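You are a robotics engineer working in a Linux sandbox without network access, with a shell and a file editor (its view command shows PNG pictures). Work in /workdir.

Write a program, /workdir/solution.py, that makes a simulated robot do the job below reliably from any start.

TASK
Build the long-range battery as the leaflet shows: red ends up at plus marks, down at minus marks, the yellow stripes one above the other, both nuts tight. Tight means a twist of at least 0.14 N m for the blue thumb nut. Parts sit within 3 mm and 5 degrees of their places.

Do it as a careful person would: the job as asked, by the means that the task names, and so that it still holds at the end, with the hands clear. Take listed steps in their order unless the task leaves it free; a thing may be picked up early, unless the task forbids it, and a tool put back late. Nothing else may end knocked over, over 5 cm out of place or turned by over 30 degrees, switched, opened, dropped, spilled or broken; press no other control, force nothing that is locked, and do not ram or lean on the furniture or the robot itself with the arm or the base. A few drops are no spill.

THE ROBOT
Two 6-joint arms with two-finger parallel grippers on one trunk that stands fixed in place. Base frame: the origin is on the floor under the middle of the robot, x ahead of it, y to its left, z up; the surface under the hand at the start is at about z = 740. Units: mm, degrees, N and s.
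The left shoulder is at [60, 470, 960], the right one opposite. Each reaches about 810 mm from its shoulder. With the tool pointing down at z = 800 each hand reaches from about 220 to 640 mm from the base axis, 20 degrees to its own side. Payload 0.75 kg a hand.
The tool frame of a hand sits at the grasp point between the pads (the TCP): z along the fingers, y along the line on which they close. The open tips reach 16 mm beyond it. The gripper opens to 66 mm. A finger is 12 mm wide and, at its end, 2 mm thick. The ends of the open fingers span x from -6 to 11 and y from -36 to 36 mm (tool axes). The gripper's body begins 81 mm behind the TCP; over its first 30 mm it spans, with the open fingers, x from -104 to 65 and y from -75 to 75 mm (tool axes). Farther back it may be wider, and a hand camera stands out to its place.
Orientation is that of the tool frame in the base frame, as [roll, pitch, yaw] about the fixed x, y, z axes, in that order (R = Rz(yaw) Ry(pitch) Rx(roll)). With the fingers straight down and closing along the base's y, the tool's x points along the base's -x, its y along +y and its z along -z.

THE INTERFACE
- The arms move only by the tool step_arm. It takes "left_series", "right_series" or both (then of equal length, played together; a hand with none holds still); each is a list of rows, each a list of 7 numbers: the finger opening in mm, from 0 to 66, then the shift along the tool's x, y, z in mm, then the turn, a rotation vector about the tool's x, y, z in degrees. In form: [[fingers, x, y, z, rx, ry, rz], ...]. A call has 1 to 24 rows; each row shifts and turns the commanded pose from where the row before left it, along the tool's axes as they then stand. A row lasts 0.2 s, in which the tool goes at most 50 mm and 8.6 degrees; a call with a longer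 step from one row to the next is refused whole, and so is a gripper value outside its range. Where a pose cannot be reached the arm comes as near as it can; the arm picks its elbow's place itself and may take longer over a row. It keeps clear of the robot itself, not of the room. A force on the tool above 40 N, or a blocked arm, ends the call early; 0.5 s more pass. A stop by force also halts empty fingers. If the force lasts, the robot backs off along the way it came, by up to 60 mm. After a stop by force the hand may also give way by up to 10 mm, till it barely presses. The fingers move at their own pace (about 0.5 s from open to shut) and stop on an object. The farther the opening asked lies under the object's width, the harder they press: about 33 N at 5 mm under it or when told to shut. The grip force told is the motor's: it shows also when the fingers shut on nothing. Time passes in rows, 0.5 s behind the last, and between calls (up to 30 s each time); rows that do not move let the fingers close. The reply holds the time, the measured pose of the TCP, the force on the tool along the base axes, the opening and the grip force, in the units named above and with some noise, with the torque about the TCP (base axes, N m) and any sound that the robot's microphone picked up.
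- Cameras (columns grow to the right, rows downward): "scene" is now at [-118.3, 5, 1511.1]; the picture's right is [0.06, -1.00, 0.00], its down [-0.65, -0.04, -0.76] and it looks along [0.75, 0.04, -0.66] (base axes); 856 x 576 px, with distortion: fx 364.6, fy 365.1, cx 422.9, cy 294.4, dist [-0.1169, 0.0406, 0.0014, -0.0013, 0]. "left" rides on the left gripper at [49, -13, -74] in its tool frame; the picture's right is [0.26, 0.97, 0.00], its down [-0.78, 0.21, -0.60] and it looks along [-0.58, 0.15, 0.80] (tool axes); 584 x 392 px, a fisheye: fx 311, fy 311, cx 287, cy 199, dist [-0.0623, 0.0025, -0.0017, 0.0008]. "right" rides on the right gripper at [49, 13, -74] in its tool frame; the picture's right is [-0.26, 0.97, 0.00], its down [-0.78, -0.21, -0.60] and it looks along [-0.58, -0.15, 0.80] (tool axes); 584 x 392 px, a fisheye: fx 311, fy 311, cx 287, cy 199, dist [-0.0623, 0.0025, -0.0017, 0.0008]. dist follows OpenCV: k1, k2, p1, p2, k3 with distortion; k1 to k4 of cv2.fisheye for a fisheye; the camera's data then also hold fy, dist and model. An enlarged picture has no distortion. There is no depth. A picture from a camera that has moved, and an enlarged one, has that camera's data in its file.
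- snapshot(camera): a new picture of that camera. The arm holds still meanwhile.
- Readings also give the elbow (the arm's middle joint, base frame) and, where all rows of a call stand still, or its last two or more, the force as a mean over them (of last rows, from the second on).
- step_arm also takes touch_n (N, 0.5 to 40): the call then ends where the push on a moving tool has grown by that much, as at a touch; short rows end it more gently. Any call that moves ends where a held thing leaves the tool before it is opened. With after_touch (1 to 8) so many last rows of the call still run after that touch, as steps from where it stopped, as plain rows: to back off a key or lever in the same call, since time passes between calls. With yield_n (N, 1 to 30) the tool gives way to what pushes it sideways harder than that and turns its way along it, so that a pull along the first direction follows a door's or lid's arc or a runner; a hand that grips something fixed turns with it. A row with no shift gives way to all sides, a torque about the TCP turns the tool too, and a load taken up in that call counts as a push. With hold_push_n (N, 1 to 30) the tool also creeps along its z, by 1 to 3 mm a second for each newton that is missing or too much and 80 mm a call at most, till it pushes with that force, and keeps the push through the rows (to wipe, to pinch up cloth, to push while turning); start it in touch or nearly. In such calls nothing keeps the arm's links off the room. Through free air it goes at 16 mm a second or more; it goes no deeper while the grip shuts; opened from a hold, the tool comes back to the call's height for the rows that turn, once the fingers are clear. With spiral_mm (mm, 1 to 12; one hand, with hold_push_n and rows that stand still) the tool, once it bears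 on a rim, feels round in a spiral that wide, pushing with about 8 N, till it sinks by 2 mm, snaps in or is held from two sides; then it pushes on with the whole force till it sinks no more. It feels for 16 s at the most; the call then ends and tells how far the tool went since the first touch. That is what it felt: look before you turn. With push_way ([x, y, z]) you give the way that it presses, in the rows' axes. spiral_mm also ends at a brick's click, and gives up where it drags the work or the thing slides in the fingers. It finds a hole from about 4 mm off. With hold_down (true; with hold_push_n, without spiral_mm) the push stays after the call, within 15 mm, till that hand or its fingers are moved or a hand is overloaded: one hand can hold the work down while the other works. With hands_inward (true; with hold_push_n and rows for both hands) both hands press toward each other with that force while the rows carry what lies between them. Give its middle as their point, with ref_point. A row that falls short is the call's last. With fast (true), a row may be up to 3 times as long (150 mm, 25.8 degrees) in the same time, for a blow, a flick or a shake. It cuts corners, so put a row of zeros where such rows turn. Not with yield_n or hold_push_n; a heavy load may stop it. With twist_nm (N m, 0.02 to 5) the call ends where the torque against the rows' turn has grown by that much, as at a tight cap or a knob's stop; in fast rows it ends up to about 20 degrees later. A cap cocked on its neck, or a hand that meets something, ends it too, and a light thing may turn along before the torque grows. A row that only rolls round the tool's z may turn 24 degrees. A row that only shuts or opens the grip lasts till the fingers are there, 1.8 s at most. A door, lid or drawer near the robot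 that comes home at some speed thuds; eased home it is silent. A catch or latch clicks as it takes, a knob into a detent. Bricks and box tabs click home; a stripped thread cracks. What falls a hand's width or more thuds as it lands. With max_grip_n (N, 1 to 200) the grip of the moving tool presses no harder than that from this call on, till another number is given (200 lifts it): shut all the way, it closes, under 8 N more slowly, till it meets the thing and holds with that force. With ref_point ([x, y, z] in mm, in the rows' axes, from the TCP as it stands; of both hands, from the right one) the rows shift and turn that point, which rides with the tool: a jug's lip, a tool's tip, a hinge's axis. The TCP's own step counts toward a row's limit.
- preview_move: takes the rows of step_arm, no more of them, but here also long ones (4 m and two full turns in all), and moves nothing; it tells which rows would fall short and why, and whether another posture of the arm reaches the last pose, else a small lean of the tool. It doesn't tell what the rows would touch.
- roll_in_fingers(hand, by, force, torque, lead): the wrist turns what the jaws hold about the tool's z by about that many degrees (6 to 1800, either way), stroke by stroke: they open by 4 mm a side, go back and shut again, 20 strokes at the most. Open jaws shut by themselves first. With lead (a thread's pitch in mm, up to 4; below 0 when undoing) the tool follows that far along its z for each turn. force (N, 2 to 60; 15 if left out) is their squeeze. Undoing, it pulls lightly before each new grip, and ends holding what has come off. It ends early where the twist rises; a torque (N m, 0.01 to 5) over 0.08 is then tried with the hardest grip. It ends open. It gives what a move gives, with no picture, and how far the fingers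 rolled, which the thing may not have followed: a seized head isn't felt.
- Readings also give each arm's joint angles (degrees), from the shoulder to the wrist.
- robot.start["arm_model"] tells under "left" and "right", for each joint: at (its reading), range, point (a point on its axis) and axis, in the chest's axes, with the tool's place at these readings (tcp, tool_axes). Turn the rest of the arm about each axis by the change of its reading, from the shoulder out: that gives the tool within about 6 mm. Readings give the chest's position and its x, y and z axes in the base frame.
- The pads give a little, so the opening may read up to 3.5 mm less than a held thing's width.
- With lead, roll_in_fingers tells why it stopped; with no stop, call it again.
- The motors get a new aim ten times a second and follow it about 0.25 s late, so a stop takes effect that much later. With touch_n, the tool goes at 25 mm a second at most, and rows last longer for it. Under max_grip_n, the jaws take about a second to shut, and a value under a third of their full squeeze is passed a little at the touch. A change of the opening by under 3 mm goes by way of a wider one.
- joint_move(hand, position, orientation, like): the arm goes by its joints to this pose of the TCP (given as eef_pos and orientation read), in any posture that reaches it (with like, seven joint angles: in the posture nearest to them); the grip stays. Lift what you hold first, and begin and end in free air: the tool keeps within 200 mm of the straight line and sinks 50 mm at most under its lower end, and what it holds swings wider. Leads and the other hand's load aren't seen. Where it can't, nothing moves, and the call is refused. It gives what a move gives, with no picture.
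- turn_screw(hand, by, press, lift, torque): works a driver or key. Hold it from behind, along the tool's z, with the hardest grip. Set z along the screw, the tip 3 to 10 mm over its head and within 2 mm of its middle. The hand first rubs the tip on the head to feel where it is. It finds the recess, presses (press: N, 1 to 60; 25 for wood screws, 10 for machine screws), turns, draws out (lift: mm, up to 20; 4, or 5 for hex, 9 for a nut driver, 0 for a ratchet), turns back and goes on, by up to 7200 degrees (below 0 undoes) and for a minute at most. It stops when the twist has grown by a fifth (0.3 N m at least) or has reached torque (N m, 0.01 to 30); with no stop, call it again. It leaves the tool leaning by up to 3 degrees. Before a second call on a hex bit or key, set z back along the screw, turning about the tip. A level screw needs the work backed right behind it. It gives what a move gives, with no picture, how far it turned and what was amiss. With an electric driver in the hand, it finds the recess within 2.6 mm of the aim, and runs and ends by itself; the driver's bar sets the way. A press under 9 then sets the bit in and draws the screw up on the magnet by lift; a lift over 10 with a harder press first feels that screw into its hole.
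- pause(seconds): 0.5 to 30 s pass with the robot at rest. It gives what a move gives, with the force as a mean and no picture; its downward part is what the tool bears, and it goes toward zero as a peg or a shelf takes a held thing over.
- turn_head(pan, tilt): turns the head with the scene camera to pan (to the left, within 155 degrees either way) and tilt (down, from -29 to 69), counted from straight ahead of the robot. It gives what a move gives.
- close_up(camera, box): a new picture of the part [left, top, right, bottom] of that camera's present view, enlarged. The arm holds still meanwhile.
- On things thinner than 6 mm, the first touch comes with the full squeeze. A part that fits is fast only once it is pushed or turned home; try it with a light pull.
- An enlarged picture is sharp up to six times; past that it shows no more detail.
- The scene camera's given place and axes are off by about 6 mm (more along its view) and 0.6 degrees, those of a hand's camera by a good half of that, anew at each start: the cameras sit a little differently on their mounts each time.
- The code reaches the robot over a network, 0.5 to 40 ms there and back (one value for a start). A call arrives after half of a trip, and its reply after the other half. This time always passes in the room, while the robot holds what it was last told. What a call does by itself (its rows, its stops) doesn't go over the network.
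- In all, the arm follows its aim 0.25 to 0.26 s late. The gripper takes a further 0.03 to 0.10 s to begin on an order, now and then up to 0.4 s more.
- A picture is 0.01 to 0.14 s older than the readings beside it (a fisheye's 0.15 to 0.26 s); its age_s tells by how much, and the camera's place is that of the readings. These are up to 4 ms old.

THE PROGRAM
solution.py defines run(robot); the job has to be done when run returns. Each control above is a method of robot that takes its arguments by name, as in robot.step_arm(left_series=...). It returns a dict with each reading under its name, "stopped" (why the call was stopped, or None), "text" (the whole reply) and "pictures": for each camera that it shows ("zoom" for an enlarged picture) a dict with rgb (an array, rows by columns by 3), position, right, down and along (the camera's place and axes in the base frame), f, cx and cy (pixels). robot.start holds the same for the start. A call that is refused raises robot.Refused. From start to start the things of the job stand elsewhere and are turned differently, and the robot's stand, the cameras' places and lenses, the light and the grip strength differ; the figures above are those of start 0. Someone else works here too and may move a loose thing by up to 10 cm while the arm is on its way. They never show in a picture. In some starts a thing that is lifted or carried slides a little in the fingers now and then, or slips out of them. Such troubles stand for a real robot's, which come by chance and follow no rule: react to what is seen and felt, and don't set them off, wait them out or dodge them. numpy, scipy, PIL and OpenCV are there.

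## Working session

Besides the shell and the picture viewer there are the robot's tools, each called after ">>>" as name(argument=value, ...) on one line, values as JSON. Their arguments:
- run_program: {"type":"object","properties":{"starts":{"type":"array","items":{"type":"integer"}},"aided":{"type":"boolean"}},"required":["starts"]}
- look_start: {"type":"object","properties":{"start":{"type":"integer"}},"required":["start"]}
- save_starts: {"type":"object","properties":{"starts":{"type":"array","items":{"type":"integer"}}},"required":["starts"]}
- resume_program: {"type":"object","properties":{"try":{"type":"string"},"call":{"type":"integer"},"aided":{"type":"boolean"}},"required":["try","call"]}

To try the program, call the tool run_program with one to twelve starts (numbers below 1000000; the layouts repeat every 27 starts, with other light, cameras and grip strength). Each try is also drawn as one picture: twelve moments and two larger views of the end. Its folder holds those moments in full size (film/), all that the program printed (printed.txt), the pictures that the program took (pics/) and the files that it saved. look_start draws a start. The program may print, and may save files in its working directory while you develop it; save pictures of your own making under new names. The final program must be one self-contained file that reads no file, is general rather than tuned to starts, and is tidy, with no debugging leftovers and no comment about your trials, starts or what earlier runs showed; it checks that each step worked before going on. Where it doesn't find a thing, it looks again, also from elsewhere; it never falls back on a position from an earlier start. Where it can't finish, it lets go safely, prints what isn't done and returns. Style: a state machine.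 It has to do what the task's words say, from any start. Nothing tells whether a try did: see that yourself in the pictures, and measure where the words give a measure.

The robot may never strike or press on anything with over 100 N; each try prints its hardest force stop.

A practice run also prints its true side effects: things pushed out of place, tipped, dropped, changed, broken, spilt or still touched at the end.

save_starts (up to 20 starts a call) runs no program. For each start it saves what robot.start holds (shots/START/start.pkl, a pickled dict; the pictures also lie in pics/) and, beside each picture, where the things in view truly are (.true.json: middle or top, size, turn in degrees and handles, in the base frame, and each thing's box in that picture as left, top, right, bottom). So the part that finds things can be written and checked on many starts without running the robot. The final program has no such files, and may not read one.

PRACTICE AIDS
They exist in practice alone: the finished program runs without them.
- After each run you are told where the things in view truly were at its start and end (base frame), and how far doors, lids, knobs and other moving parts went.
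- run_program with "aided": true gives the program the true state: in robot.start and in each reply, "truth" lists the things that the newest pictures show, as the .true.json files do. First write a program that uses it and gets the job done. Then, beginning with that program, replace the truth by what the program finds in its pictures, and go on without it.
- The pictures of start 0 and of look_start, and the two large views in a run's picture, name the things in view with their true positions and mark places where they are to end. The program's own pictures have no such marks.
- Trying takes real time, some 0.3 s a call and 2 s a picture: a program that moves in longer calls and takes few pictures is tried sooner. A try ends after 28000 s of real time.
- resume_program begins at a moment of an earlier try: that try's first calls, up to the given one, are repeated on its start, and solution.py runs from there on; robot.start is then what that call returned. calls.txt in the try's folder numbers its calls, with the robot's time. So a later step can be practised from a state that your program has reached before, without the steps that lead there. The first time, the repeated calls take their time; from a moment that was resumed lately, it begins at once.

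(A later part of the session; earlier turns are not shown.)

```bash
cd /workdir; ls; wc -l src/*.py; ls runs | tail -20
```

```text
__pycache__
ana.py
ana2.py
build.py
cam.py
dev.py
devtail.py
fit0.py
kin.py
lay.py
layouts.pkl
lib.py
mont.py
old
p1.py
pics
runs
shots
solution.py
src
src_030
src_036
start0
t1.py
t10.py
t11.py
t12.py
t13.py
t14.py
t15.py
t16.py
t17.py
t18.py
t19.py
t2.py
t20.py
t21.py
t22.py
t23.py
t24.py
t3.py
t4.py
t5.py
t6.py
t7.py
t8.py
t9.py
x.py
x1.py
x2.py
x3.py
x4.py
x5.py
   93 src/a_geom.py
  246 src/b_vision.py
  144 src/c_shapes.py
  198 src/d_scene.py
  285 src/e_arm.py
  194 src/f_plan.py
  559 src/g_job.py
 1719 total
030_start5
031_start3
032_start3
033_start3
034_start3
035_start3
036_start1
036_start2
036_start3
036_start4
037_start1
037_start2
037_start3
037_start4
038_start2
039_start2
040_start10
040_start7
040_start8
040_start9
```

```bash
cd /workdir; cat src/f_plan.py
```

```text
# ---------------------------------------------------------------- planning

BARRED, REGRASP = 1000.0, 14.0
SPINS = np.array([level(0, 0, 0, yaw) for yaw in range(0, 360, 15)])


def clearance(tools, solids, points):
    """For each pose of the tool, how far its solids stay from the points."""
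    if len(tools):
        points = points[norm(points - tools[:, :3, 3].mean(0), axis=1) < 230]
    if not len(tools) or not len(points):
        return np.full(len(tools), 99.0)
    planes = np.vstack([part.planes for part in solids]).astype(np.float32)
    starts = np.cumsum([0] + [len(part.planes) for part in solids[:-1]])
    depths = (planes @ inv(tools).astype(np.float32)) @ np.c_[points, np.ones(len(points))].T.astype(np.float32)
    return np.min([part.max(1).min(1) for part in np.split(depths, starts[1:], axis=1)], axis=0)


class Move:
    """One carry: an arm takes a thing, turned as `source`, with a grasp, and puts it at `target`."""

    def __init__(self, cost, arm, kind, grasp, source, target, place):
        self.cost, self.arm, self.kind, self.grasp = cost, arm, kind, grasp
        self.source, self.target, self.place = source, target, place


def cheapest(moves):
    return min(moves, key=lambda move: move.cost)


class Planner:
    """Chooses arms, grasps and free spots by the strain on the joints and the room round the hand.

    After a failure, `shuffle` adds chance to the costs, so that another way gets its turn.
    """

    def __init__(self, arms, ground, shuffle=0.0):
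        self.arms, self.ground, self.shuffle = arms, ground, shuffle
        self.random, self.hands = np.random.default_rng(int(100 * shuffle)), {}

    def costs(self, arm, tools, opening, others, fine=False):
        """What each of these poses of the tool costs; fine work wants a well bent elbow."""
        if opening not in self.hands:
            self.hands[opening] = fingers(opening) + HAND_BODY
        solids, joints = self.hands[opening], arm.solve(tools)
        elbow, roll, pitch, spin = joints[:, 2:].T
        lean = np.degrees(np.arccos(np.clip(-tools[:, 2, 2], -1, 1)))
        cost = ((ramp(elbow, 50, 22) * (7 if fine else 3.5)) ** 2 + (roll / 35) ** 2 + (lean / 28) ** 2
                + (2.5 * ramp(pitch, 32, 14)) ** 2 + (spin / 150) ** 2 + self.shuffle * self.random.random(len(tools)))
        corners = np.vstack([part.points for part in solids])
        heights = tools[:, 2, :3] @ corners.T + tools[:, 2, 3:] - TABLE
        able = ((joints > JOINT_LOW) & (joints < JOINT_HIGH)).all(1) & (heights.min(1) > 0)
        cloud = np.vstack([np.zeros((0, 3))] + [thing.cloud() for thing in others])
        room = np.minimum(clearance(tools[able], solids, cloud), heights[able][:, corners[:, 2] < 0].min(1))
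        cost[able] += (np.maximum((11 if fine else 16) - room, 0) / 2.2) ** 2 + BARRED * (room < 1.5)
        cost[able] += (4 * ramp(clearance(tools[able], solids, self.ground.backdrop), 30, 0)) ** 2
        return np.where(able, cost, 2 * BARRED)

    def options(self, kind, grasps, at, others, fine=False):
        """For each arm and grasp, the least cost of holding a part there, and how it is then turned."""
        turned = at @ SPINS if kind.round else at[None]
        if kind is NUT and tilt_of(at) > 45:        # either face may end up on top
            turned = np.vstack([turned, turned @ pose((0, 0, NUT_HEIGHT), FLIP[:3, :3])])
        tools = (turned[:, None] @ grasps).reshape(-1, 4, 4)
        on_stud = kind is NUT and fine
        cost = np.array([self.costs(arm, tools, kind.openings[fine], [] if on_stud else others, fine)
                         for arm in self.arms])
        if on_stud:
            cost += BARRED * (tools[:, 2, 2] > -0.997) + [(arm.solve(tools)[:, 5] + 140) / 60 for arm in self.arms]
        cost = cost.reshape(len(self.arms), len(turned), -1)
        cost += REGRASP * (grasps[:, 2, 2] > -0.5) if kind.round else 3 * grasps[:, 1, 1] ** 2
        if kind is LID and fine:    # the lid must not hide the holder from the camera
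            cost += REGRASP * (grasps[:, 1, 1] ** 2 + ramp(grasps[:, 2, 0], -0.25, 0.1))
        return cost.min(1), turned[cost.argmin(1)]

    def join(self, kind, grasps, taking, leaving, place=None):
        total = taking[0] + leaving[0]
        best = np.unravel_index(total.argmin(), total.shape)
        return Move(total[best], self.arms[best[0]], kind, grasps[best[1]], taking[1][best], leaving[1][best], place)

    def crowding(self, kind, spots, others):
        """The cost of standing a part on each of these spots of the table."""
        feet = kind.cloud[:, :2][cv2.convexHull(kind.cloud[:, :2].astype(np.float32), returnPoints=False).ravel()]
        feet = np.vstack([np.linspace(feet, np.roll(feet, 1, axis=0), 6).reshape(-1, 2), (0, 0)])
        feet = feet @ spots[:, :2, :2].transpose(0, 2, 1) + spots[:, None, :2, 3]
        free = np.ones(GRID.shape[:2], np.uint8)
        for thing in others:
            cv2.fillConvexPoly(free, cv2.convexHull(grid_index(thing.cloud())[:, ::-1].copy()), 0)
        apart = GRID_STEP * value_at(cv2.distanceTransform(free, cv2.DIST_L2, 3), feet).min(1)
        edge = value_at(self.ground.room, feet).min(1)
        return (4 * ramp(apart, 60, 16)) ** 2 + (4 * ramp(edge, 55, 16)) ** 2 + BARRED * (np.minimum(apart, edge) < 16)

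    def spots(self, kind, others):
        """Free spots near the robot where a part can be stood and taken anew, with their costs."""
        yaws = (0,) if kind.round else range(0, 360, 30)
        spots = np.array([level(x, y, TABLE, yaw) for x in range(300, 560, 50) for y in range(-350, 401, 50)
                          for yaw in yaws])
        return [(spot, cost) for spot, cost in zip(spots, self.crowding(kind, spots, others)) if cost < 10]

    def by_way_of_table(self, kind, grasps, taking, source, leavings, others):
        """The best first leg to a spot from which the part can be built in."""
        legs = []
        for spot, cost in self.spots(kind, others):
            there = self.options(kind, grasps, spot, others)
            leg = self.join(kind, grasps, taking, there)
            if leg.cost < BARRED:
                again = there if grasps is kind.grasps else self.options(kind, kind.grasps, spot, others)
                onward = min(self.join(kind, kind.grasps, again, leaving).cost for leaving in leavings)
                leg.cost += REGRASP + cost + onward + gap(source, spot) / 200
                legs.append(leg)
        return legs

    def direct(self, things, parts, places, holder):
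        """For each part and place, the move that builds it straight in; and the options behind them."""
        kind = parts[0].kind
        takings = [self.options(kind, kind.grasps, part.pose, [t for t in things if t is not part]) for part in parts]
        others = [thing for thing in things if thing is not parts[0] or len(parts) > 1]
        leavings = [self.options(kind, kind.grasps, holder @ place, others, True) for place in places]
        moves = [[self.join(kind, kind.grasps, taking, leaving, place) for leaving, place in zip(leavings, places)]
                 for taking in takings]
        return moves, takings, leavings

    @staticmethod
    def share_out(moves):
        """The moves that give each part its own place at the least cost in all."""
        cap = BARRED if moves[0][0].kind is RED_DOWN else 3 * REGRASP
        pairs = zip(*linear_sum_assignment(np.minimum([[move.cost for move in row] for row in moves], cap)))
        return [(part, moves[part][place]) for part, place in pairs]

    def next_move(self, things, parts, places, holder):
        moves, takings, leavings = self.direct(things, parts, places, holder)
        index, move = min(self.share_out(moves), key=lambda pair: pair[1].cost)
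        part = parts[index]
        if move.cost < REGRASP + 6 or part.kind is RED_DOWN:
            return move
        others = [thing for thing in things if thing is not part]
        return cheapest(moves[index] + self.by_way_of_table(part.kind, part.kind.grasps, takings[index], part.pose,
                                                            leavings, others))

    def onward(self, things, load, held, places, holder):
        """The move for a part that the one arm holds already."""
        kind, grasps, taking = load.kind, inv(held)[None], (np.zeros((1, 1)), load.pose[None, None])
        moves = [self.join(kind, grasps, taking, self.options(kind, grasps, holder @ place, things, True), place)
                 for place in places]
        if kind is not RED_DOWN or not places:
            for spot, cost in self.spots(kind, things):
                moves.append(self.join(kind, grasps, taking, self.options(kind, grasps, spot, things)))
                moves[-1].cost += REGRASP + cost + gap(spot, holder) / 40
        return cheapest(moves)

    def work_spot(self, loose, holder, built, steps):
        """The move that takes the holder to where the rest of the job is easiest, or None."""
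        spots = np.array([level(x, y, TABLE, yaw) for yaw in range(0, 180, 15)
                          for x in range(270, 480, 10) for y in range(-200, 201, 10)])
        crowding = self.crowding(HOLDER, spots, loose)
        left, right = (norm(spots[:, :2, 3] - arm.shoulder[:2], axis=1) for arm in self.arms)
        rough = crowding + np.min([toll + ((near - 490).clip(0) / 25) ** 2 + ((far - 560).clip(0) / 30) ** 2
                                   for near, far, toll in ((right, left, 0), (left, right, 2 * REGRASP))], axis=0)
        taking = self.options(HOLDER, HOLDER.grasps, holder, loose + [thing.within(holder) for thing in built])
        moves = []
        for group in np.split(np.arange(len(spots)), 12):
            for _ in range(2):
                index = group[rough[group].argmin()]
                group = group[norm(spots[group, :2, 3] - spots[index, :2, 3], axis=1) > 45]
                for spot in (spots[index], spots[index] @ SPINS[12]) if rough[index] < BARRED else ():
                    move = self.join(HOLDER, HOLDER.grasps, taking, self.options(HOLDER, HOLDER.grasps, spot, loose))
                    if move.cost < BARRED:
                        move.cost += REGRASP * (1 + 2 * len(built)) + crowding[index]
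                        move.cost += self.outlook(loose, spot, built, steps)
                        moves.append(move)
        at_edge = ramp(value_at(self.ground.room, holder[:3, 3]), 60, 30)
        staying = self.outlook(loose, holder, built, steps) + 30 * at_edge
        return cheapest(moves) if moves and cheapest(moves).cost < staying else None

    def outlook(self, loose, spot, built, steps):
        """What the remaining steps would cost with the holder on that spot."""
        things, total = loose + [Thing(HOLDER, spot)] + [thing.within(spot) for thing in built], 0.0
        for kind, places in steps:
            parts = [thing for thing in loose if thing.kind is kind]
            if parts:
                moves, _, leavings = self.direct(things, parts, places, spot)
                detour = np.inf if kind is RED_DOWN else 1.5 * REGRASP + max(each[0].min() for each in leavings)
                total += sum(min(move.cost, detour) for _, move in self.share_out(moves))
            things = [thing for thing in things if thing not in parts] + [Thing(kind, spot @ at) for at in places]
        return total

    def viewpoint(self, arm, things, point, distance, yaw, lean):
        """A pose of the hand, about so turned from its heading, whose camera looks at a point."""
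        ways = np.array(list(itertools.product(range(-60, 61, 15), LEANS)))
        tools = np.array([pinch(point, (-10, 0, distance), arm.heading(pose(point)) + a, b) for a, b in ways])
        cost = self.costs(arm, np.array([raised(tool, -15) for tool in tools]), arm.opening, things)
        return tools[(0.3 * cost + np.abs(ways - (yaw, lean)) @ (1 / 15, 1 / 8)).argmin()]
```

```bash
cd /workdir; cat src/g_job.py | head -330
```

```text
# ---------------------------------------------------------------- the job

HALVES = [box((200, 780), (10, 630), (TABLE,)), box((200, 780), (-480, 130), (TABLE,))]
SPIN_GRIP, FIRM_GRIP = (0.6, 0, 16.5), (2.7, 0, 16.5)     # on the wrist's axis; nearer the middle of the pads
NUT_GRIP_HEIGHT = 85.5
STROKE_END, FIRM_STROKE = 160.0, 145.0      # in a longer stroke a firm grip would squeeze the nut out
RUN_DOWN_TURN = 2050.0      # to just over the lid; one nut alone, run further, would tip it
SEATED_TWIST, SNUG_TWIST, TIGHT_TWIST = 0.04, 0.12, 0.15
PROOF = 0.11                # the sum of readings beyond TIGHT_TWIST that noise does not reach
DRAGGED = 14.0              # only a tight nut drags the battery round so far in one stroke
SLIPPING_TURN = 540.0       # far more than a seated nut can follow
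LOOKOUTS = [level(x, y, TABLE + 240) for x in (330, 530) for y in (-200, 60, 320)]
PATIENCE, MOST_STATES = 12, 500


def building_order(plus):
    """The leaflet's steps: each sort of part with its places in the holder."""
    return [(RED_UP, [level(*socket, SOCKET_FLOOR) for socket in SOCKETS if socket in plus]),
            (RED_DOWN, [level(*socket, SOCKET_FLOOR) for socket in SOCKETS if socket not in plus]),
            (LID, [level(0, 0, CELL_TOP)]), (NUT, [level(*stud, LID_TOP) for stud in STUDS])]


class Job:
    """The state machine: each state is a method that returns the next one."""

    def __init__(self, robot):
        self.link = Link(robot)
        self.arms = [Arm(self.link, side) for side in ("left", "right")]
        self.arm = self.arms[0]             # the one at work
        self.order = building_order([socket for socket in SOCKETS if mark(socket).tone == RED])
        self.lens = self.ground = None
        self.holder = self.approved = None  # its pose; the pose at which it was judged well placed
        self.frame = None                   # its pose as the working hand sees it
        self.loose, self.built = [], []     # things on the table; things in the holder's frame
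        self.move = self.held = None        # the present carry; the load's pose in the tool frame
        self.over_place = False             # a part that leaves the fingers now may be in its place
        self.missed = []                    # where a part was looked for in vain
        self.screwing = []                  # the states still to come for the nuts, each with its nut
        self.turned, self.twists = {}, {}   # for each nut: degrees run down, the highest twist
        self.trim = np.zeros(6)             # what the joint commands need to centre the fingers on a nut
        self.setbacks = 0                   # troubles since the last success

    def run(self):
        state = self.prepare
        for count in itertools.count():
            if self.setbacks >= PATIENCE or count >= MOST_STATES:
                state = self.give_up
            try:
                state = state()
            except (Trouble, ValueError) as trouble:
                print(f"{state.__name__}: {trouble}")
                self.setbacks += 1
                state = None if state == self.give_up else self.recover
            if state is None:
                return

    # ------------------------------------------------------------ what is known

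    def steps(self):
        """The steps that remain, with the places that are still empty."""
        steps = [(kind, [place for place in places if not any(thing.pose is place for thing in self.built)])
                 for kind, places in self.order]
        return [(kind, places) for kind, places in steps if places]

    def things(self):
        """All that stands on the table."""
        if self.holder is None or self.held is not None and self.move.kind is HOLDER:
            return self.loose
        return self.loose + [Thing(HOLDER, self.holder)] + [thing.within(self.holder) for thing in self.built]

    def top(self):
        return LID_TOP if any(thing.kind is LID for thing in self.built) else HOLDER_TOP

    def assembly(self):
        """The shape of the holder with what is built into it."""
        shape = list(HOLDER.shape)
        for index, thing in enumerate(self.built):
            rise, slack = 0.0, 0.4
            if thing.kind is NUT:
                rise, slack = max(RUN_DOWN_TURN - self.turned.get(thing, 0), 0) * THREAD_PITCH / 360, 0.8
            shape += moved(thing.shape(slack, f"part {index}"), level(0, 0, rise - 0.3))
        return shape

    def planner(self, *arms):
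        return Planner(arms or self.arms, self.ground, 3.0 * self.setbacks)

    def nearest_arm(self, place):
        return min(self.arms, key=lambda arm: gap(pose(arm.shoulder), place))

    # ------------------------------------------------------------ going and looking

    def go_over(self, arm, tool, least):
        """Takes the hand, high enough for all on the way, to at least so far above that pose."""
        start, width, margin = arm.tool, 90.0, 32.0
        body = np.vstack([part.points for part in fingers(arm.opening) + HAND_BODY])
        if self.held is not None and arm is self.arm:
            load = apply(self.held, self.move.kind.cloud)
            body, width = np.vstack([body, load]), max(width, norm(load[:, :2], axis=1).max() + 40)
            margin += 28 if self.move.kind is HOLDER else 6     # a load makes the arm sag
        route = [start, tool]
        if max(start[0, 3], tool[0, 3]) > 560 and gap(start, tool) > 150:
            near, far = sorted(route, key=lambda end: end[0, 3])
            rotation = arm.true(0.65 * arm.solve(far) + 0.35 * arm.solve(near))[:3, :3]
            route.insert(1, pose((0.65 * far[0, 3] + 0.35 * near[0, 3], far[1, 3], tool[2, 3]), rotation))
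        track = np.vstack([np.linspace(a[:2, 3], b[:2, 3], 20) for a, b in zip(route, route[1:])])
        cloud = np.vstack([(0, 0, TABLE)] + [thing.cloud() for thing in self.things()])
        beside = norm(cloud[:, None, :2] - track, axis=2).min(1) < width
        hang = max(-(body @ end[2, :3]).min() for end in route)
        z = max(cloud[beside, 2].max(initial=TABLE) + margin + hang, tool[2, 3] + least)
        route = [raised(end, max(z - end[2, 3], 0)) for end in route]
        if route[0][2, 3] > start[2, 3] + 5:
            arm.move(route[0])
        arm.move(*route[1:])
        arm.jump(arm.within_reach(route[-1]))

    def park(self, arm):
        side = np.sign(arm.shoulder[1])
        parking = pose((300, 500 * side, 990), downward(7 * side))
        if gap(arm.tool, parking) > 40:
            if self.holder is None:
                arm.jump(parking)
            else:
                self.go_over(arm, raised(parking, -70), 70)

    def scene_view(self, points):
        pixels = self.lens.pixels(apply(inv(self.lens.frame), points))
        half = (np.ptp(pixels, axis=0) / self.lens.size).max() * self.lens.size / 2
        centre = np.clip((pixels.min(0) + pixels.max(0)) / 2, half, self.lens.size - half)
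        return self.link.close_up("scene", np.r_[centre - half, centre + half])

    def closer_looks(self):
        """Surveys by the hands' cameras, of one part of the table after another."""
        for place in sorted(LOOKOUTS, key=lambda place: gap(place, self.move.source) if self.move else 0):
            arm = self.nearest_arm(place)
            tool = pose(place[:3, 3], downward(arm.heading(place)))
            arm.jump(tool)
            view = arm.picture(apply(tool, box((-170, 30), (-200, 200), (240,))), 220)
            self.park(arm)
            yield Survey([view])

    def sight(self, kind, guess, search):
        """Where the hand's camera sees a part that is about to be taken."""
        margin = box((-search, search), (-search, search), (0,))
        view = self.arm.picture((apply(guess, kind.cloud[::7])[:, None] + margin).reshape(-1, 3))
        spread = (1, 1, 0.1, 8, 8, 2) if kind.round else (1, 1, 3, 8, 8, 3)
        if tilt_of(guess) > 45:
            spread = (6, 1, 0.1, 2, 8, 8)
        screens = [part for thing in self.things() if gap(thing.pose, guess) < 120 for part in thing.shape()]
        match = self.arm.locate(view, kind.shape, [guess], spread, search, screens)
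        if match.quality() < (0.65 if kind.round and not self.setbacks else 0.45):
            raise Trouble(f"the {kind.name} is not where it was")
        return match.found

    def sight_load(self):
        """Looks at how the part sits in the fingers."""
        arm, kind = self.arm, self.move.kind
        view = arm.picture(apply(arm.tool @ self.held, kind.cloud))
        pivot = pose((3, 0, 9))
        guesses = [raised(arm.tool @ pivot @ pose(rotation=turn((0, angle, 0))) @ inv(pivot) @ self.held, -drop)
                   for drop in (0, 6, 12) for angle in (0, -7, 7)]
        match = arm.locate(view, kind.shape, guesses, (3, 3, 0.1 if kind.round else 2, 2.5, 2.5, 2.5), 6)
        if match.quality() > 0.35:
            self.held = inv(arm.tool) @ match.found

    def sight_holder(self, search, least=0.4, guesses=()):
        """Corrects `frame`, from afar with a search or from near by."""
        arm, (a, b) = self.arm, (63 + search, 40 + search)
        view = arm.picture(apply(self.frame, box((-a, a), (-b, b), (self.top(),))))
        if search > 10:
            guesses = [*guesses, *(self.frame @ level(0, 0, 0, yaw) for yaw in (-6, 6))]
        screens = [] if self.held is None else moved(self.move.kind.shape, arm.tool @ self.held)
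        spread = (1, 1, 2, 6, 6, 3) if search > 10 else (0.4, 0.4, 1, 3, 3, 1.5)
        match = arm.locate(view, self.assembly(), [self.frame, *guesses], spread, search, screens)
        if match.quality() < least:
            raise Trouble("the holder is not where it was")
        if match.quality() > 0.35:
            self.frame = match.found
        return match

    # ------------------------------------------------------------ states: getting ready

    def prepare(self):
        for arm in self.arms:
            self.park(arm)
            for opening in (46, 36, 54):
                arm.grip(opening)
                if arm.find_camera():
                    break
        self.link.call("turn_head", pan=6, tilt=52)
        self.lens = Lens(self.link.call("snapshot", camera="scene")["pictures"]["scene"])
        return self.survey

    def survey(self):
        for arm in self.arms:
            self.park(arm)
        survey = Survey([self.scene_view(half) for half in HALVES])
        for look in itertools.chain([survey], self.closer_looks()):
            holder = look.holder(self.assembly(), self.holder)
            if holder is not None:
                break
        else:
            raise Trouble("the holder is not to be seen")
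        self.holder, self.loose = holder, survey.loose_things(holder, self.assembly())
        for kind, places in self.steps():
            if kind in (RED_UP, RED_DOWN) and sum(thing.kind is kind for thing in self.loose) < len(places):
                for cell in survey.fallen(kind, moved(self.assembly(), holder)):
                    if all(norm(cell.cloud()[:, :2] - thing.pose[:2, 3], axis=1).min() > 7 for thing in self.loose):
                        self.loose.append(cell)
        self.ground = Ground(survey, [thing for thing in self.things() if thing.kind is not NUT], self.ground)
        self.loose = [thing for thing in self.loose if self.ground.bears(thing)]
        return self.choose

    def search(self):
        """Looks from above for a part that the scene camera does not show as it truly lies."""
        kind, screens = self.steps()[0][0], moved(self.assembly(), self.holder)
        for look in self.closer_looks():
            found = look.loose_things(self.holder, self.assembly())
            found += look.fallen(kind, screens) if kind.round else []
            parts = [thing for thing in found if thing.kind is kind and self.ground.bears(thing)]
            if parts:
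                part = max(parts, key=lambda part: look.fit(kind.shape, part.pose).quality())
                self.loose = [thing for thing in self.loose if thing.kind is not kind] + [part]
                self.missed = [place for place in self.missed if gap(place, part.pose) > 15]
                return self.choose
        raise Trouble(f"no {kind.name} is to be seen")

    def choose(self):
        steps = self.steps()
        if self.held is not None:
            load = Thing(self.move.kind, self.arm.tool @ self.held)
            self.move = self.planner(self.arm).onward(self.things(), load, self.held, steps[0][1], self.holder)
            return self.carry
        if self.screwing:
            return self.reach_nut
        if not steps:
            return self.inspect
        move, (kind, places) = None, steps[0]
        if kind is not NUT and (self.approved is None or gap(self.approved, self.holder) > 25):
            move = self.planner().work_spot(self.loose, self.holder, self.built, steps)
        if move is None:
            self.approved = self.holder
            parts = [thing for thing in self.loose
                     if thing.kind is kind and all(gap(place, thing.pose) > 15 for place in self.missed)]
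            if not parts:
                return self.search
            move = self.planner().next_move(self.things(), parts, places, self.holder)
            if move.cost >= BARRED:
                self.missed.append(move.source)
                self.approved = None
                raise Trouble(f"there is no way to build the {kind.name} in")
        self.move, self.arm = move, move.arm
        if self.arm.calibrated_at is None or gap(self.arm.calibrated_at, self.holder) > 110:
            return self.calibrate
        return self.fetch

    def calibrate(self):
        """Learns the arm's errors from three looks at the holder."""
        arm, sightings, redness = self.arm, [], 0
        middle = apply(self.holder, (0, 0, self.top()))
        for distance, yaw, lean in ((150, 0, 0), (115, 40, -30), (115, -45, -25)):
            tool = self.planner().viewpoint(arm, self.things(), middle, distance, yaw, lean)
            if sightings:
                arm.move(raised(arm.tool, 25), raised(tool, 25), tool)
            else:
                self.go_over(arm, tool, 0)
                arm.move(tool)
            view = arm.picture(middle + box((-95, 95), (-95, 95), (0,)))
            if sightings:
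                match = arm.locate(view, self.assembly(), [self.holder], (2.5, 2.5, 2.5, 6, 6, 6), 15)
            else:
                guesses = [self.holder @ level(0, 0, 0, angle) for angle in (0, -4, 4)]
                match = arm.locate(view, self.assembly(), guesses, (4, 4, 4, 10, 10, 10), 55)
            if match.quality() < 0.5:
                raise Trouble("the holder is not where it was")
            sightings.append((arm.joints, arm.mount @ match.pose))
            arm.calibrate(sightings, self.holder)
            marks = view.pixels(apply(match.pose, [mark_place(socket) for socket in SOCKETS]))
            redness = redness + view.colours(marks[None])[0] @ TONES[RED]
        if not self.built:
            self.order = building_order([SOCKETS[index] for index in np.argsort(redness)[3:]])
        arm.calibrated_at = self.holder
        self.park(arm)
        return self.choose

    # ------------------------------------------------------------ states: carrying

    def fetch(self):
        arm, move, kind = self.arm, self.move, self.move.kind
        arm.opening = kind.openings[0]
        self.go_over(arm, move.source @ move.grasp, 100)
        self.missed.append(move.source)
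        self.loose = [thing for thing in self.loose if thing.kind is not kind or gap(thing.pose, move.source) > 5]
        if kind is HOLDER:
            self.frame = move.source
            source = self.sight_holder(30).found
        else:
            source = self.sight(kind, move.source, 30)
        arm.move(raised(source @ move.grasp, 35), step=15)
        source = self.sight_holder(10).found if kind is HOLDER else self.sight(kind, source, 12)
        arm.move(source @ move.grasp, step=6)
        if norm((arm.tool - source @ move.grasp)[:3, 3]) > 5:
            raise Trouble(f"the fingers did not get round the {kind.name}")
        if not kind.widths[0] < arm.grip(0) < kind.widths[1]:
            raise Trouble(f"the fingers did not close on the {kind.name}")
        self.held = inv(arm.tool) @ source
        self.missed.pop()
        arm.lift(28, step=7, free=False)
        return self.carry

    def carry(self):
        move = self.move
        tool = move.target @ inv(self.held)
        if move.kind is LID and move.place is not None:
            tool = pose(-50 * tool[:3, 0] * (1, 1, 0)) @ tool
        self.go_over(self.arm, tool, 30)
        self.sight_load()
        return self.set_down if move.place is None else self.insert

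    def set_down(self):
        arm, tool = self.arm, self.move.target @ inv(self.held)
        arm.move(raised(tool, 15), step=15)
        arm.move(raised(tool, -3), step=4, free=False)
        if (arm.tool @ self.held)[2, 3] > TABLE + 12:
            raise Trouble(f"something lies under the {self.move.kind.name}")
        self.let_go()
        if self.move.kind is HOLDER:
            self.holder = self.move.target
        else:
```

```bash
cd /workdir; cat src/g_job.py | tail -n +331
```

```text
            self.loose.append(Thing(self.move.kind, self.move.target))
        return self.survey

    def let_go(self):
        self.arm.lift(0.5, free=False)
        self.held = None
        self.arm.grip(self.move.kind.openings[1])
        self.arm.lift(40, step=10)

    def insert(self):
        arm, kind, place = self.arm, self.move.kind, self.move.place
        local = inv(self.holder) @ self.move.target

        def tool(z):
            return self.frame @ raised(local, z - local[2, 3]) @ inv(self.held)

        def height():
            return (inv(self.frame) @ arm.tool @ self.held)[2, 3]

        self.frame = self.holder
        self.sight_holder(25)
        self.over_place = True
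        if kind.rim < CELL_TOP:
            arm.move(tool(CELL_TOP + 10), step=15)
            self.sight_holder(8)
        arm.move(tool(kind.rim + 18), step=8)
        for _ in range(4):
            arm.follow([arm.solve(tool(kind.rim)) - (0, lead, 0, 0, 0, 0) for lead in (1.0, 0.7)])
            for _ in range(3):
                self.sight_holder(0, 0.0 if kind is LID else 0.4)
                if arm.aim(self.held[:3, 3], apply(self.frame, (*place[:2, 3], kind.rim))) < 1:
                    break
            if arm.dip(self.held[:3, 3], apply(self.frame, (*place[:2, 3], kind.rim - 6))[2]) < 4:
                break
            arm.lift(10, free=False)
            self.sight_load()
        else:
            raise Trouble(f"the {kind.name} does not go in")
        if kind is not NUT:
            arm.move(tool(kind.seat - 4), step=4, free=False)
        if abs(height() - kind.seat) > 3:
            raise Trouble(f"the {kind.name} rests {height() - kind.seat:.0f} mm off its seat")
        if kind is NUT:
            return self.start_nut
        self.let_go()
        return self.review

    def review(self):
        """Makes sure that a part which has left the fingers is in its place."""
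        part, self.over_place = Thing(self.move.kind, self.move.place), False
        self.built.append(part)
        if self.sight_holder(6, 0.0).quality(f"part {len(self.built) - 1}") < 0.45:
            self.built.pop()
            raise Trouble(f"the {part.kind.name} is not in its place")
        self.note_built(part)
        return self.survey

    def note_built(self, part):
        print(f"{part.kind.name} built in")
        self.setbacks = 0
        if part.kind is NUT:
            self.screwing = [(self.run_down, part)]
            for other in self.turned:
                self.screwing += [(self.tighten, nut) for nut in (part, other, part)]
            self.turned[part] = 0.0

    # ------------------------------------------------------------ states: the nuts

    def start_nut(self):
        nut = Thing(NUT, self.move.place)
        self.held, self.over_place, self.trim = None, False, np.zeros(6)
        self.built.append(nut)
        self.note_built(nut)
        self.turned[nut] = STROKE_END - self.arm.joints[5]
        self.arm.spin(STROKE_END, 14)
        return self.run_down

    def over_nut(self):
        """The point of the pads that takes the nut, and the tool's pose at the start of a stroke."""
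        state, nut = self.screwing[0]
        pad = FIRM_GRIP if state == self.tighten else SPIN_GRIP
        point = apply(self.frame, (*nut.pose[:2, 3], NUT_GRIP_HEIGHT))
        rotation = swing(UP, self.frame[:3, 2]) @ downward(self.arm.heading(pose(point)) + STROKE_END)
        return pad, pose(point - rotation @ pad, rotation)

    def nut_miss(self):
        """From the point of the pads that takes the nut to the nut."""
        pad, tool = self.over_nut()
        return apply(tool, pad) - apply(self.arm.tool, pad)

    def reach_nut(self):
        state, nut = self.screwing[0]
        arm = self.nearest_arm(self.holder @ nut.pose)
        if arm is not self.arm:
            self.park(self.arm)
            self.arm = arm
        if arm.calibrated_at is None:
            return self.calibrate
        self.frame, self.trim, arm.opening = self.holder, np.zeros(6), 34
        if arm.solve(self.over_nut()[1])[2] < JOINT_LOW[2]:
            raise Trouble("the nut is out of reach")
        self.go_over(arm, self.over_nut()[1], 35)
        self.sight_holder(25)
        arm.move(self.over_nut()[1], step=7)
        return state

    def follow_holder(self):
        """Sees where the holder is, which may have turned along with the nut."""
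        axis = self.screwing[0][1].pose
        guesses = [self.frame @ axis @ level(0, 0, 0, -yaw) @ inv(axis) for yaw in (7, 14, 21, 28)]
        if self.sight_holder(4, 0.0, guesses).quality() < 0.6:
            self.sight_holder(25, 0.4, guesses)
        self.holder = level(*self.frame[:2, 3], TABLE, yaw_of(self.frame))

    def release_nut(self):
        if self.arm.opening < 34:
            self.arm.grip(34)
        self.arm.spin(-STROKE_END)
        self.follow_holder()

    def regrip(self):
        """Centres the fingers on the nut by the camera and takes it for a new stroke."""
        arm = self.arm
        for attempt in range(5):
            joints = np.r_[arm.solve(self.over_nut()[1])[:5], arm.command[5]]
            arm.play([arm.balance(joints) * (1, 1, 1, 1, 1, 0) + self.trim + (0, 0, 0, 0, 0, joints[5])])
            if attempt:
                arm.spin(40 - STROKE_END)
            self.release_nut()
            miss = self.nut_miss()
            if norm(miss[:2]) < 1.8 + 0.2 * attempt and -2.5 < miss[2] < 3.5:
                break
            self.trim[:3] += 0.6 * np.linalg.solve(arm.jacobian(arm.joints, SPIN_GRIP)[:, :3], miss)
        else:
            raise Trouble("the fingers do not settle round the nut")
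        if not NUT.widths[0] < arm.grip(0) < NUT.widths[1]:
            raise Trouble("the fingers did not close on the nut")

    def leave_nut(self):
        self.release_nut()
        (_, nut), self.setbacks = self.screwing.pop(0), 0
        if self.screwing and self.screwing[0][1] is nut:
            return self.screwing[0][0]
        self.arm.lift(35, step=10)
        return self.reach_nut if self.screwing else self.survey

    def run_down(self):
        nut = self.screwing[0][1]
        while (rest := RUN_DOWN_TURN - self.turned[nut]) > 40:
            self.regrip()
            free = self.arm.spin(min(rest - STROKE_END, STROKE_END), 14, twist_nm=SNUG_TWIST)
            self.turned[nut] += self.arm.joints[5] + STROKE_END
            if not free and self.turned[nut] > RUN_DOWN_TURN - 500:
                break
        print(f"nut run down by {self.turned[nut]:.0f} degrees")
        return self.leave_nut()

    def tighten(self):
        """Turns a nut in steps till its twist reads high, till it drags the battery round, or till
        the fingers have long slipped on it.  A weak grip bites better in long, brisk steps."""
        arm, nut = self.arm, self.screwing[0][1]
        friction = np.mean([arm.twist(12) for _ in range(8)])
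        twists, surplus, tight = [], 0.0, False
        rest = SLIPPING_TURN / (2 if nut in self.twists else 1)
        while not tight:
            if len(twists) > 100:
                raise Trouble("the nut does not get tight")
            self.regrip()
            start, step = self.frame, np.interp(arm.read("finger_force"), (26, 32), (46, 12))
            while not tight and arm.command[5] + step < FIRM_STROKE - STROKE_END:
                twists.append(arm.twist(step) - friction)
                surplus = max(surplus + twists[-1] - TIGHT_TWIST, 0)
                if np.mean(twists[-3:]) > SEATED_TWIST:
                    rest -= step
                    self.follow_holder()
                tight = surplus > PROOF or yaw_of(inv(self.frame) @ start) > DRAGGED or rest < 0
                if arm.read("grip_width") < NUT.widths[0] or norm(self.nut_miss()[:2]) > 3:
                    break
        self.twists[nut] = max(self.twists.get(nut, 0), *twists)
        print(f"nut tightened with up to {max(twists):.2f} N m")
        return self.leave_nut()

    # ------------------------------------------------------------ states: the end

    def inspect(self):
        self.frame = self.holder
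        middle = apply(self.holder, (0, 0, LID_TOP))
        self.go_over(self.arm, self.planner().viewpoint(self.arm, self.things(), middle, 100, 0, -30), 0)
        match = self.sight_holder(25)
        self.park(self.arm)
        amiss = [thing.kind.name for index, thing in enumerate(self.built)
                 if thing.kind in (LID, NUT) and match.quality(f"part {index}") < 0.5]
        print(f"not seen in its seat: {', '.join(amiss)}" if amiss else "the battery is built")
        return None

    def recover(self):
        """Frees the hand, or keeps what it still holds, and takes it up."""
        arm, move, width = self.arm, self.move, self.arm.read("grip_width")
        if self.held is not None and not move.kind.widths[0] < width < move.kind.widths[1]:
            self.held = None
        if self.held is None and arm.opening < 5:
            arm.grip(np.clip(width + 12, 26, 66))
        arm.lift(np.clip(920 - arm.tool[2, 3], 1, 60), step=10, free=False)
        if self.held is None and self.over_place:
            return self.review
        self.over_place = False
        if self.held is not None and move.kind is HOLDER:
            move.source, move.target = move.target, move.source
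            return self.carry
        return self.survey if self.lens else self.prepare

    def give_up(self):
        """Tells what is left to do, stands a load on the table and takes the hands away."""
        left = [f"building a {kind.name} in" for kind, places in self.steps() for _ in places]
        print("not done:", ", ".join(left + ["tightening the nuts"] * bool(left or self.screwing)) or "the last look")
        self.recover()
        if self.held is not None:
            if self.move.kind is not HOLDER:
                load = Thing(self.move.kind, self.arm.tool @ self.held)
                self.move = self.planner(self.arm).onward(self.things(), load, self.held, [], self.holder)
            self.carry()
            self.set_down()
        for arm in self.arms:
            self.park(arm)
        return None


def run(robot):
    Job(robot).run()
```

```bash
cd /workdir; cat src/a_geom.py src/c_shapes.py
```

```text
"""Builds the long-range battery: six cells, the contact lid and two thumb nuts.

Lengths are in mm and angles in degrees.  A pose is a 4 x 4 matrix.  The scene camera
maps the bench; every grasp and every fit is then guided by the hand's own camera.
"""
import copy
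import itertools

import cv2
import numpy as np
from numpy.linalg import inv, norm
from scipy.ndimage import maximum_filter1d
from scipy.optimize import least_squares, linear_sum_assignment
from scipy.spatial import ConvexHull
from scipy.spatial.transform import Rotation


# ---------------------------------------------------------------- geometry

def turn(vector):
    """Rotation matrix of a rotation vector."""
    return cv2.Rodrigues(np.radians(np.asarray(vector, float)))[0]


def turn_of(rotation):
    return np.degrees(Rotation.from_matrix(rotation).as_rotvec())


def pose(place=(0, 0, 0), rotation=np.eye(3)):
    matrix = np.eye(4)
    matrix[:3, :3] = rotation
    matrix[:3, 3] = place
    return matrix


def level(x, y, z, yaw=0.0):
    return pose((x, y, z), turn((0, 0, yaw)))


def apply(matrix, points):
    return np.asarray(points, float) @ matrix[:3, :3].T + matrix[:3, 3]


def raised(matrix, height):
    return pose((0, 0, height)) @ matrix


def yaw_of(matrix):
    return np.degrees(np.arctan2(matrix[1, 0], matrix[0, 0]))


def tilt_of(matrix):
    return np.degrees(np.arccos(np.clip(matrix[2, 2], -1, 1)))


def wrap(angle):
    return (angle + 180) % 360 - 180


def swing(start, end):
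    """The smallest rotation that takes one unit vector to another."""
    axis = np.cross(start, end)
    return turn(axis / (norm(axis) + 1e-12) * np.degrees(np.arctan2(norm(axis), start @ end)))


def frame_from_axes(axes, place):
    u, _, vt = np.linalg.svd(np.array(axes, float).T)
    return pose(place, u @ vt)


def ring(radius, z, x=0.0, y=0.0, corners=32):
    angle = np.arange(corners) * 2 * np.pi / corners
    return np.c_[x + radius * np.cos(angle), y + radius * np.sin(angle), np.full(corners, z)]


def rectangle(a, b, z, x=0.0, y=0.0, radius=0.0):
    """Counter-clockwise outline with half sides a and b."""
    points = []
    for quarter, (sx, sy) in enumerate(((1, 1), (-1, 1), (-1, -1), (1, -1))):
        for angle in (quarter + np.linspace(0, 1, 4 if radius else 1)) * np.pi / 2:
            points.append((x + sx * (a - radius) + radius * np.cos(angle),
                           y + sy * (b - radius) + radius * np.sin(angle), z))
    return np.array(points)


def plus_sign(a, b, z, x, y):
    arm = np.array([(a, b, 0), (b, b, 0), (b, a, 0)])
    return np.vstack([apply(level(x, y, z, 90 * k), arm) for k in range(4)])


def box(xs, ys, zs):
    return np.array(list(itertools.product(xs, ys, zs)), float)

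# ---------------------------------------------------------------- the parts

UP, DOWN = np.array([0, 0, 1.0]), np.array([0, 0, -1.0])
TABLE = 740.0
SOCKETS = [(x, y) for y in (22, -22) for x in (0, -25, 25)]
STUDS = [(-49, 9), (49, 9)]
RACK_HOLES = (-42, 0, 42)
SOCKET_FLOOR, HOLDER_TOP, CELL_TOP, LID_TOP, STUD_TOP = 5.0, 20.0, 75.0, 81.1, 87.5
CELL_LENGTH, NUT_HEIGHT, THREAD_PITCH = 70.0, 14.0, 0.8
FLIP = pose((0, 0, CELL_LENGTH), turn((180, 0, 0)))


def lathe(profile, x=0.0, y=0.0, corners=32):
    return [ring(radius, z, x, y, corners) for radius, z in profile]


def slab(a, b, top, radius, chamfer):
    return [rectangle(a, b, 0, radius=radius), rectangle(a, b, top - chamfer, radius=radius),
            rectangle(a - chamfer, b - chamfer, top, radius=radius - chamfer)]


def mark_place(socket):
    return socket[0], 5.2 * np.sign(socket[1]), 20.3


def mark(socket):
    """The mark beside a socket, in the leaflet's zigzag."""
    x, y, z = mark_place(socket)
    if (x != 0) == (y > 0):
        return Part(plus_sign(3.86, 1.06, z, x, y), RED, UP, name="mark")
    return Part(rectangle(3.85, 1.05, z, x, y), LIGHT, UP, name="mark")


def stud(x, y):
    return Part(lathe([(2.47, HOLDER_TOP), (2.47, STUD_TOP - 1.5), (1.2, STUD_TOP)], x, y, 16),
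                EITHER, slack=0.15, name="stud")


HOLDER_SHAPE = ([Part(slab(61, 38, HOLDER_TOP, 6.2, 0.83), DARK, name="body")]
                + [Part(ring(10.9, 19.1, *socket), DARK, UP, name="socket") for socket in SOCKETS]
                + [mark(socket) for socket in SOCKETS] + [stud(*place) for place in STUDS])
LID_SHAPE = ([Part(slab(61, 38.05, 6.1, 6.3, 1.0), DARK, name="plate"),
              Part(box((50, -50), (-38.2,), (4.6, 0.8))[[0, 2, 3, 1]], YELLOW, (0, -1, 0), 0.3, "stripe"),
              Part(rectangle(15, 15, 22.1), TEAL, UP, name="label"),
              Part([rectangle(18, 20, 6.1, radius=2), rectangle(18, 20, 20, radius=2),
                    rectangle(17.4, 19.4, 21.4, radius=1.4), rectangle(16, 18, 22)], EITHER, slack=0.3, name="block"),
              Part(box((-7.8, 7.8), (-19.9, -24.4), (9.3, 17)), YELLOW, slack=0.3, name="plug")]
             + [Part(ring(2.87, 5.3, *place), DARK, UP, name="hole") for place in STUDS])
CELL_SHAPE = [Part(lathe([(9.7, 0), (10.5, 0.8), (10.5, 56.55)]), TEAL, name="sleeve"),
              Part(lathe([(10.5, 56.55), (10.5, 68.7), (9.7, 69.5)]), RED, name="band"),
              Part(ring(4.5, 69.7), TEAL, UP, name="button"), Part(ring(7.9, 0), RED, DOWN, name="base")]
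RACK_SHAPE = ([Part(slab(66, 26, 20, 4, 1), YELLOW, slack=0.6, name="body")]
              + [Part(ring(11.3, 19.5, x), DARK, UP, 0.5, "socket") for x in RACK_HOLES])
NUT_SHAPE = [Part(lathe([(8.9, 0), (9.3, 0.6), (9.3, 13.4), (8.9, NUT_HEIGHT)]), BLUE, slack=0.35, name="knurl"),
             Part(ring(2.9, 13.4), EITHER, UP, 0.2, "bore"), Part(ring(2.9, 0.6), EITHER, DOWN, 0.2, "bore")]
FINGER = np.array([(-1.6, -0.06, 16.0), (8.42, -0.06, 15.9), (-1.24, 1.62, 16.93), (8.08, 1.62, 16.84),
                   (-15.75, 3.83, -23.86), (17.58, 3.83, -24.19), (-14.3, 19.94, -23.87), (16.15, 19.94, -24.17)])
HAND_BODY = [Part(box((-104, 65), (-75, 75), (-81, -220)), None), Part(box((30, 68), (-35, 35), (-70, -81)), None)]


def fingers(opening):
    """The finger ends in the tool frame, and their roots as a mere screen."""
    parts = []
    for side in (-1, 1):
        root = np.vstack([FINGER[4:] + (0, 0, 2), box((-27, 26), (7, 36), (-60, -81))])
        for points, tone in ((FINGER, DARK), (root * (1.1, 1, 1) + (0, -0.6, 0), None)):
            parts.append(Part((points + (0, opening / 2, 0)) * (1, side, 1), tone, name="finger"))
    return parts


def column(radius, low, high, x=0.0, y=0.0):
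    heights = np.linspace(low, high, int((high - low) / 9) + 2)
    return np.vstack(lathe([(radius, z) for z in heights], x, y, 10 if radius > 5 else 4))


def sheet(a, b, z):
    return box(np.linspace(-a, a, int(a / 4.5) + 2), np.linspace(-b, b, int(b / 4.5) + 2), (z,))


def downward(yaw, lean=0.0):
    """Fingers down; a lean below zero takes the hand's body toward its camera's side."""
    return turn((0, 0, yaw)) @ turn((0, 180 + lean, 0))


def pinch(point, pad, yaw, lean, floor=None):
    """The tool's pose that puts a point of the pads on a part's point; with `floor`, at the
    height that keeps the fingertips so far up."""
    rotation = downward(yaw, lean)
    place = np.array(point, float) - rotation @ pad
    if floor is not None:
        place[2] = floor - (FINGER[:2] @ rotation.T)[:, 2].min()
    return pose(place, rotation)


class Kind:
    """A sort of part.  Its frame stands on the middle of its underside as it is built in.

    cloud: points that the hand must keep off.  grasps: the tool's poses in that frame.
    openings: of the fingers, to take it and to let it go.  widths: what a good grip reads.
    rim, seat: its heights in the holder where it first meets its place and where it rests.
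    """

    def __init__(self, name, shape, cloud, grasps=(), openings=(), widths=(), round_=False, rim=0.0, seat=0.0):
        self.name, self.shape, self.cloud, self.grasps = name, shape, cloud, np.array(grasps)
        self.openings, self.widths, self.round, self.rim, self.seat = openings, widths, round_, rim, seat

    def lying(self):
        """The pose of a round part that lies along x, its own x upward."""
        radius, _, length = self.cloud.max(0)
        return frame_from_axes([UP, (0, -1, 0), (1, 0, 0)], (-length / 2, 0, radius))


LEANS = (0, -8, -15, -22, -29, -36, -43, -50, -57)
CELL = dict(cloud=column(10.5, 0, CELL_LENGTH), openings=(40, 28), widths=(17.5, 23), round_=True,
            grasps=[pinch((0, 0, 61), (3, 0, 8 if lean > -55 else 10), 0, lean) for lean in LEANS + (-65, -72)],
            rim=HOLDER_TOP, seat=SOCKET_FLOOR)
RED_UP = Kind("red-up cell", CELL_SHAPE, **CELL)
RED_DOWN = Kind("red-down cell", moved(CELL_SHAPE, FLIP), **CELL)
LID = Kind("lid", LID_SHAPE, np.vstack([sheet(61, 38, 6), sheet(18, 21, 22)]),
           [pinch((0, y, 0), (3.4, 0, 12), yaw, lean, 10.5) for lean in range(-45, 40, 10)
            for yaw, y in ((90, 0), (-90, 0), (0, -2), (180, -2))], (60, 54), (32, 47), False, 87.0, CELL_TOP)
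NUT = Kind("nut", NUT_SHAPE, column(9.6, 0, NUT_HEIGHT),
           [pinch((0, 0, 0), (1.2, 0, 11), 0, lean, 2.8) for lean in LEANS], (36, 30), (15, 20.5), True, 88.0, 84.0)
HOLDER = Kind("holder", HOLDER_SHAPE,
              np.vstack([sheet(61, 38, HOLDER_TOP)] + [column(2.5, HOLDER_TOP, STUD_TOP, *at) for at in STUDS]),
              [pinch((*at, 66), (3, 0, 9), yaw, lean) for at in STUDS for yaw in range(0, 360, 15) for lean in LEANS],
              (26, 22), (2, 7))
RACK = Kind("rack", RACK_SHAPE, sheet(66, 26, 20))


class Thing:
    """A part at a pose."""

    def __init__(self, kind, matrix):
        self.kind, self.pose = kind, matrix

    def within(self, frame):
        return Thing(self.kind, frame @ self.pose)

    def shape(self, slack=0.0, name=None):
        return moved(self.kind.shape, self.pose, slack, name)

    def cloud(self):
        return apply(self.pose, self.kind.cloud)
```

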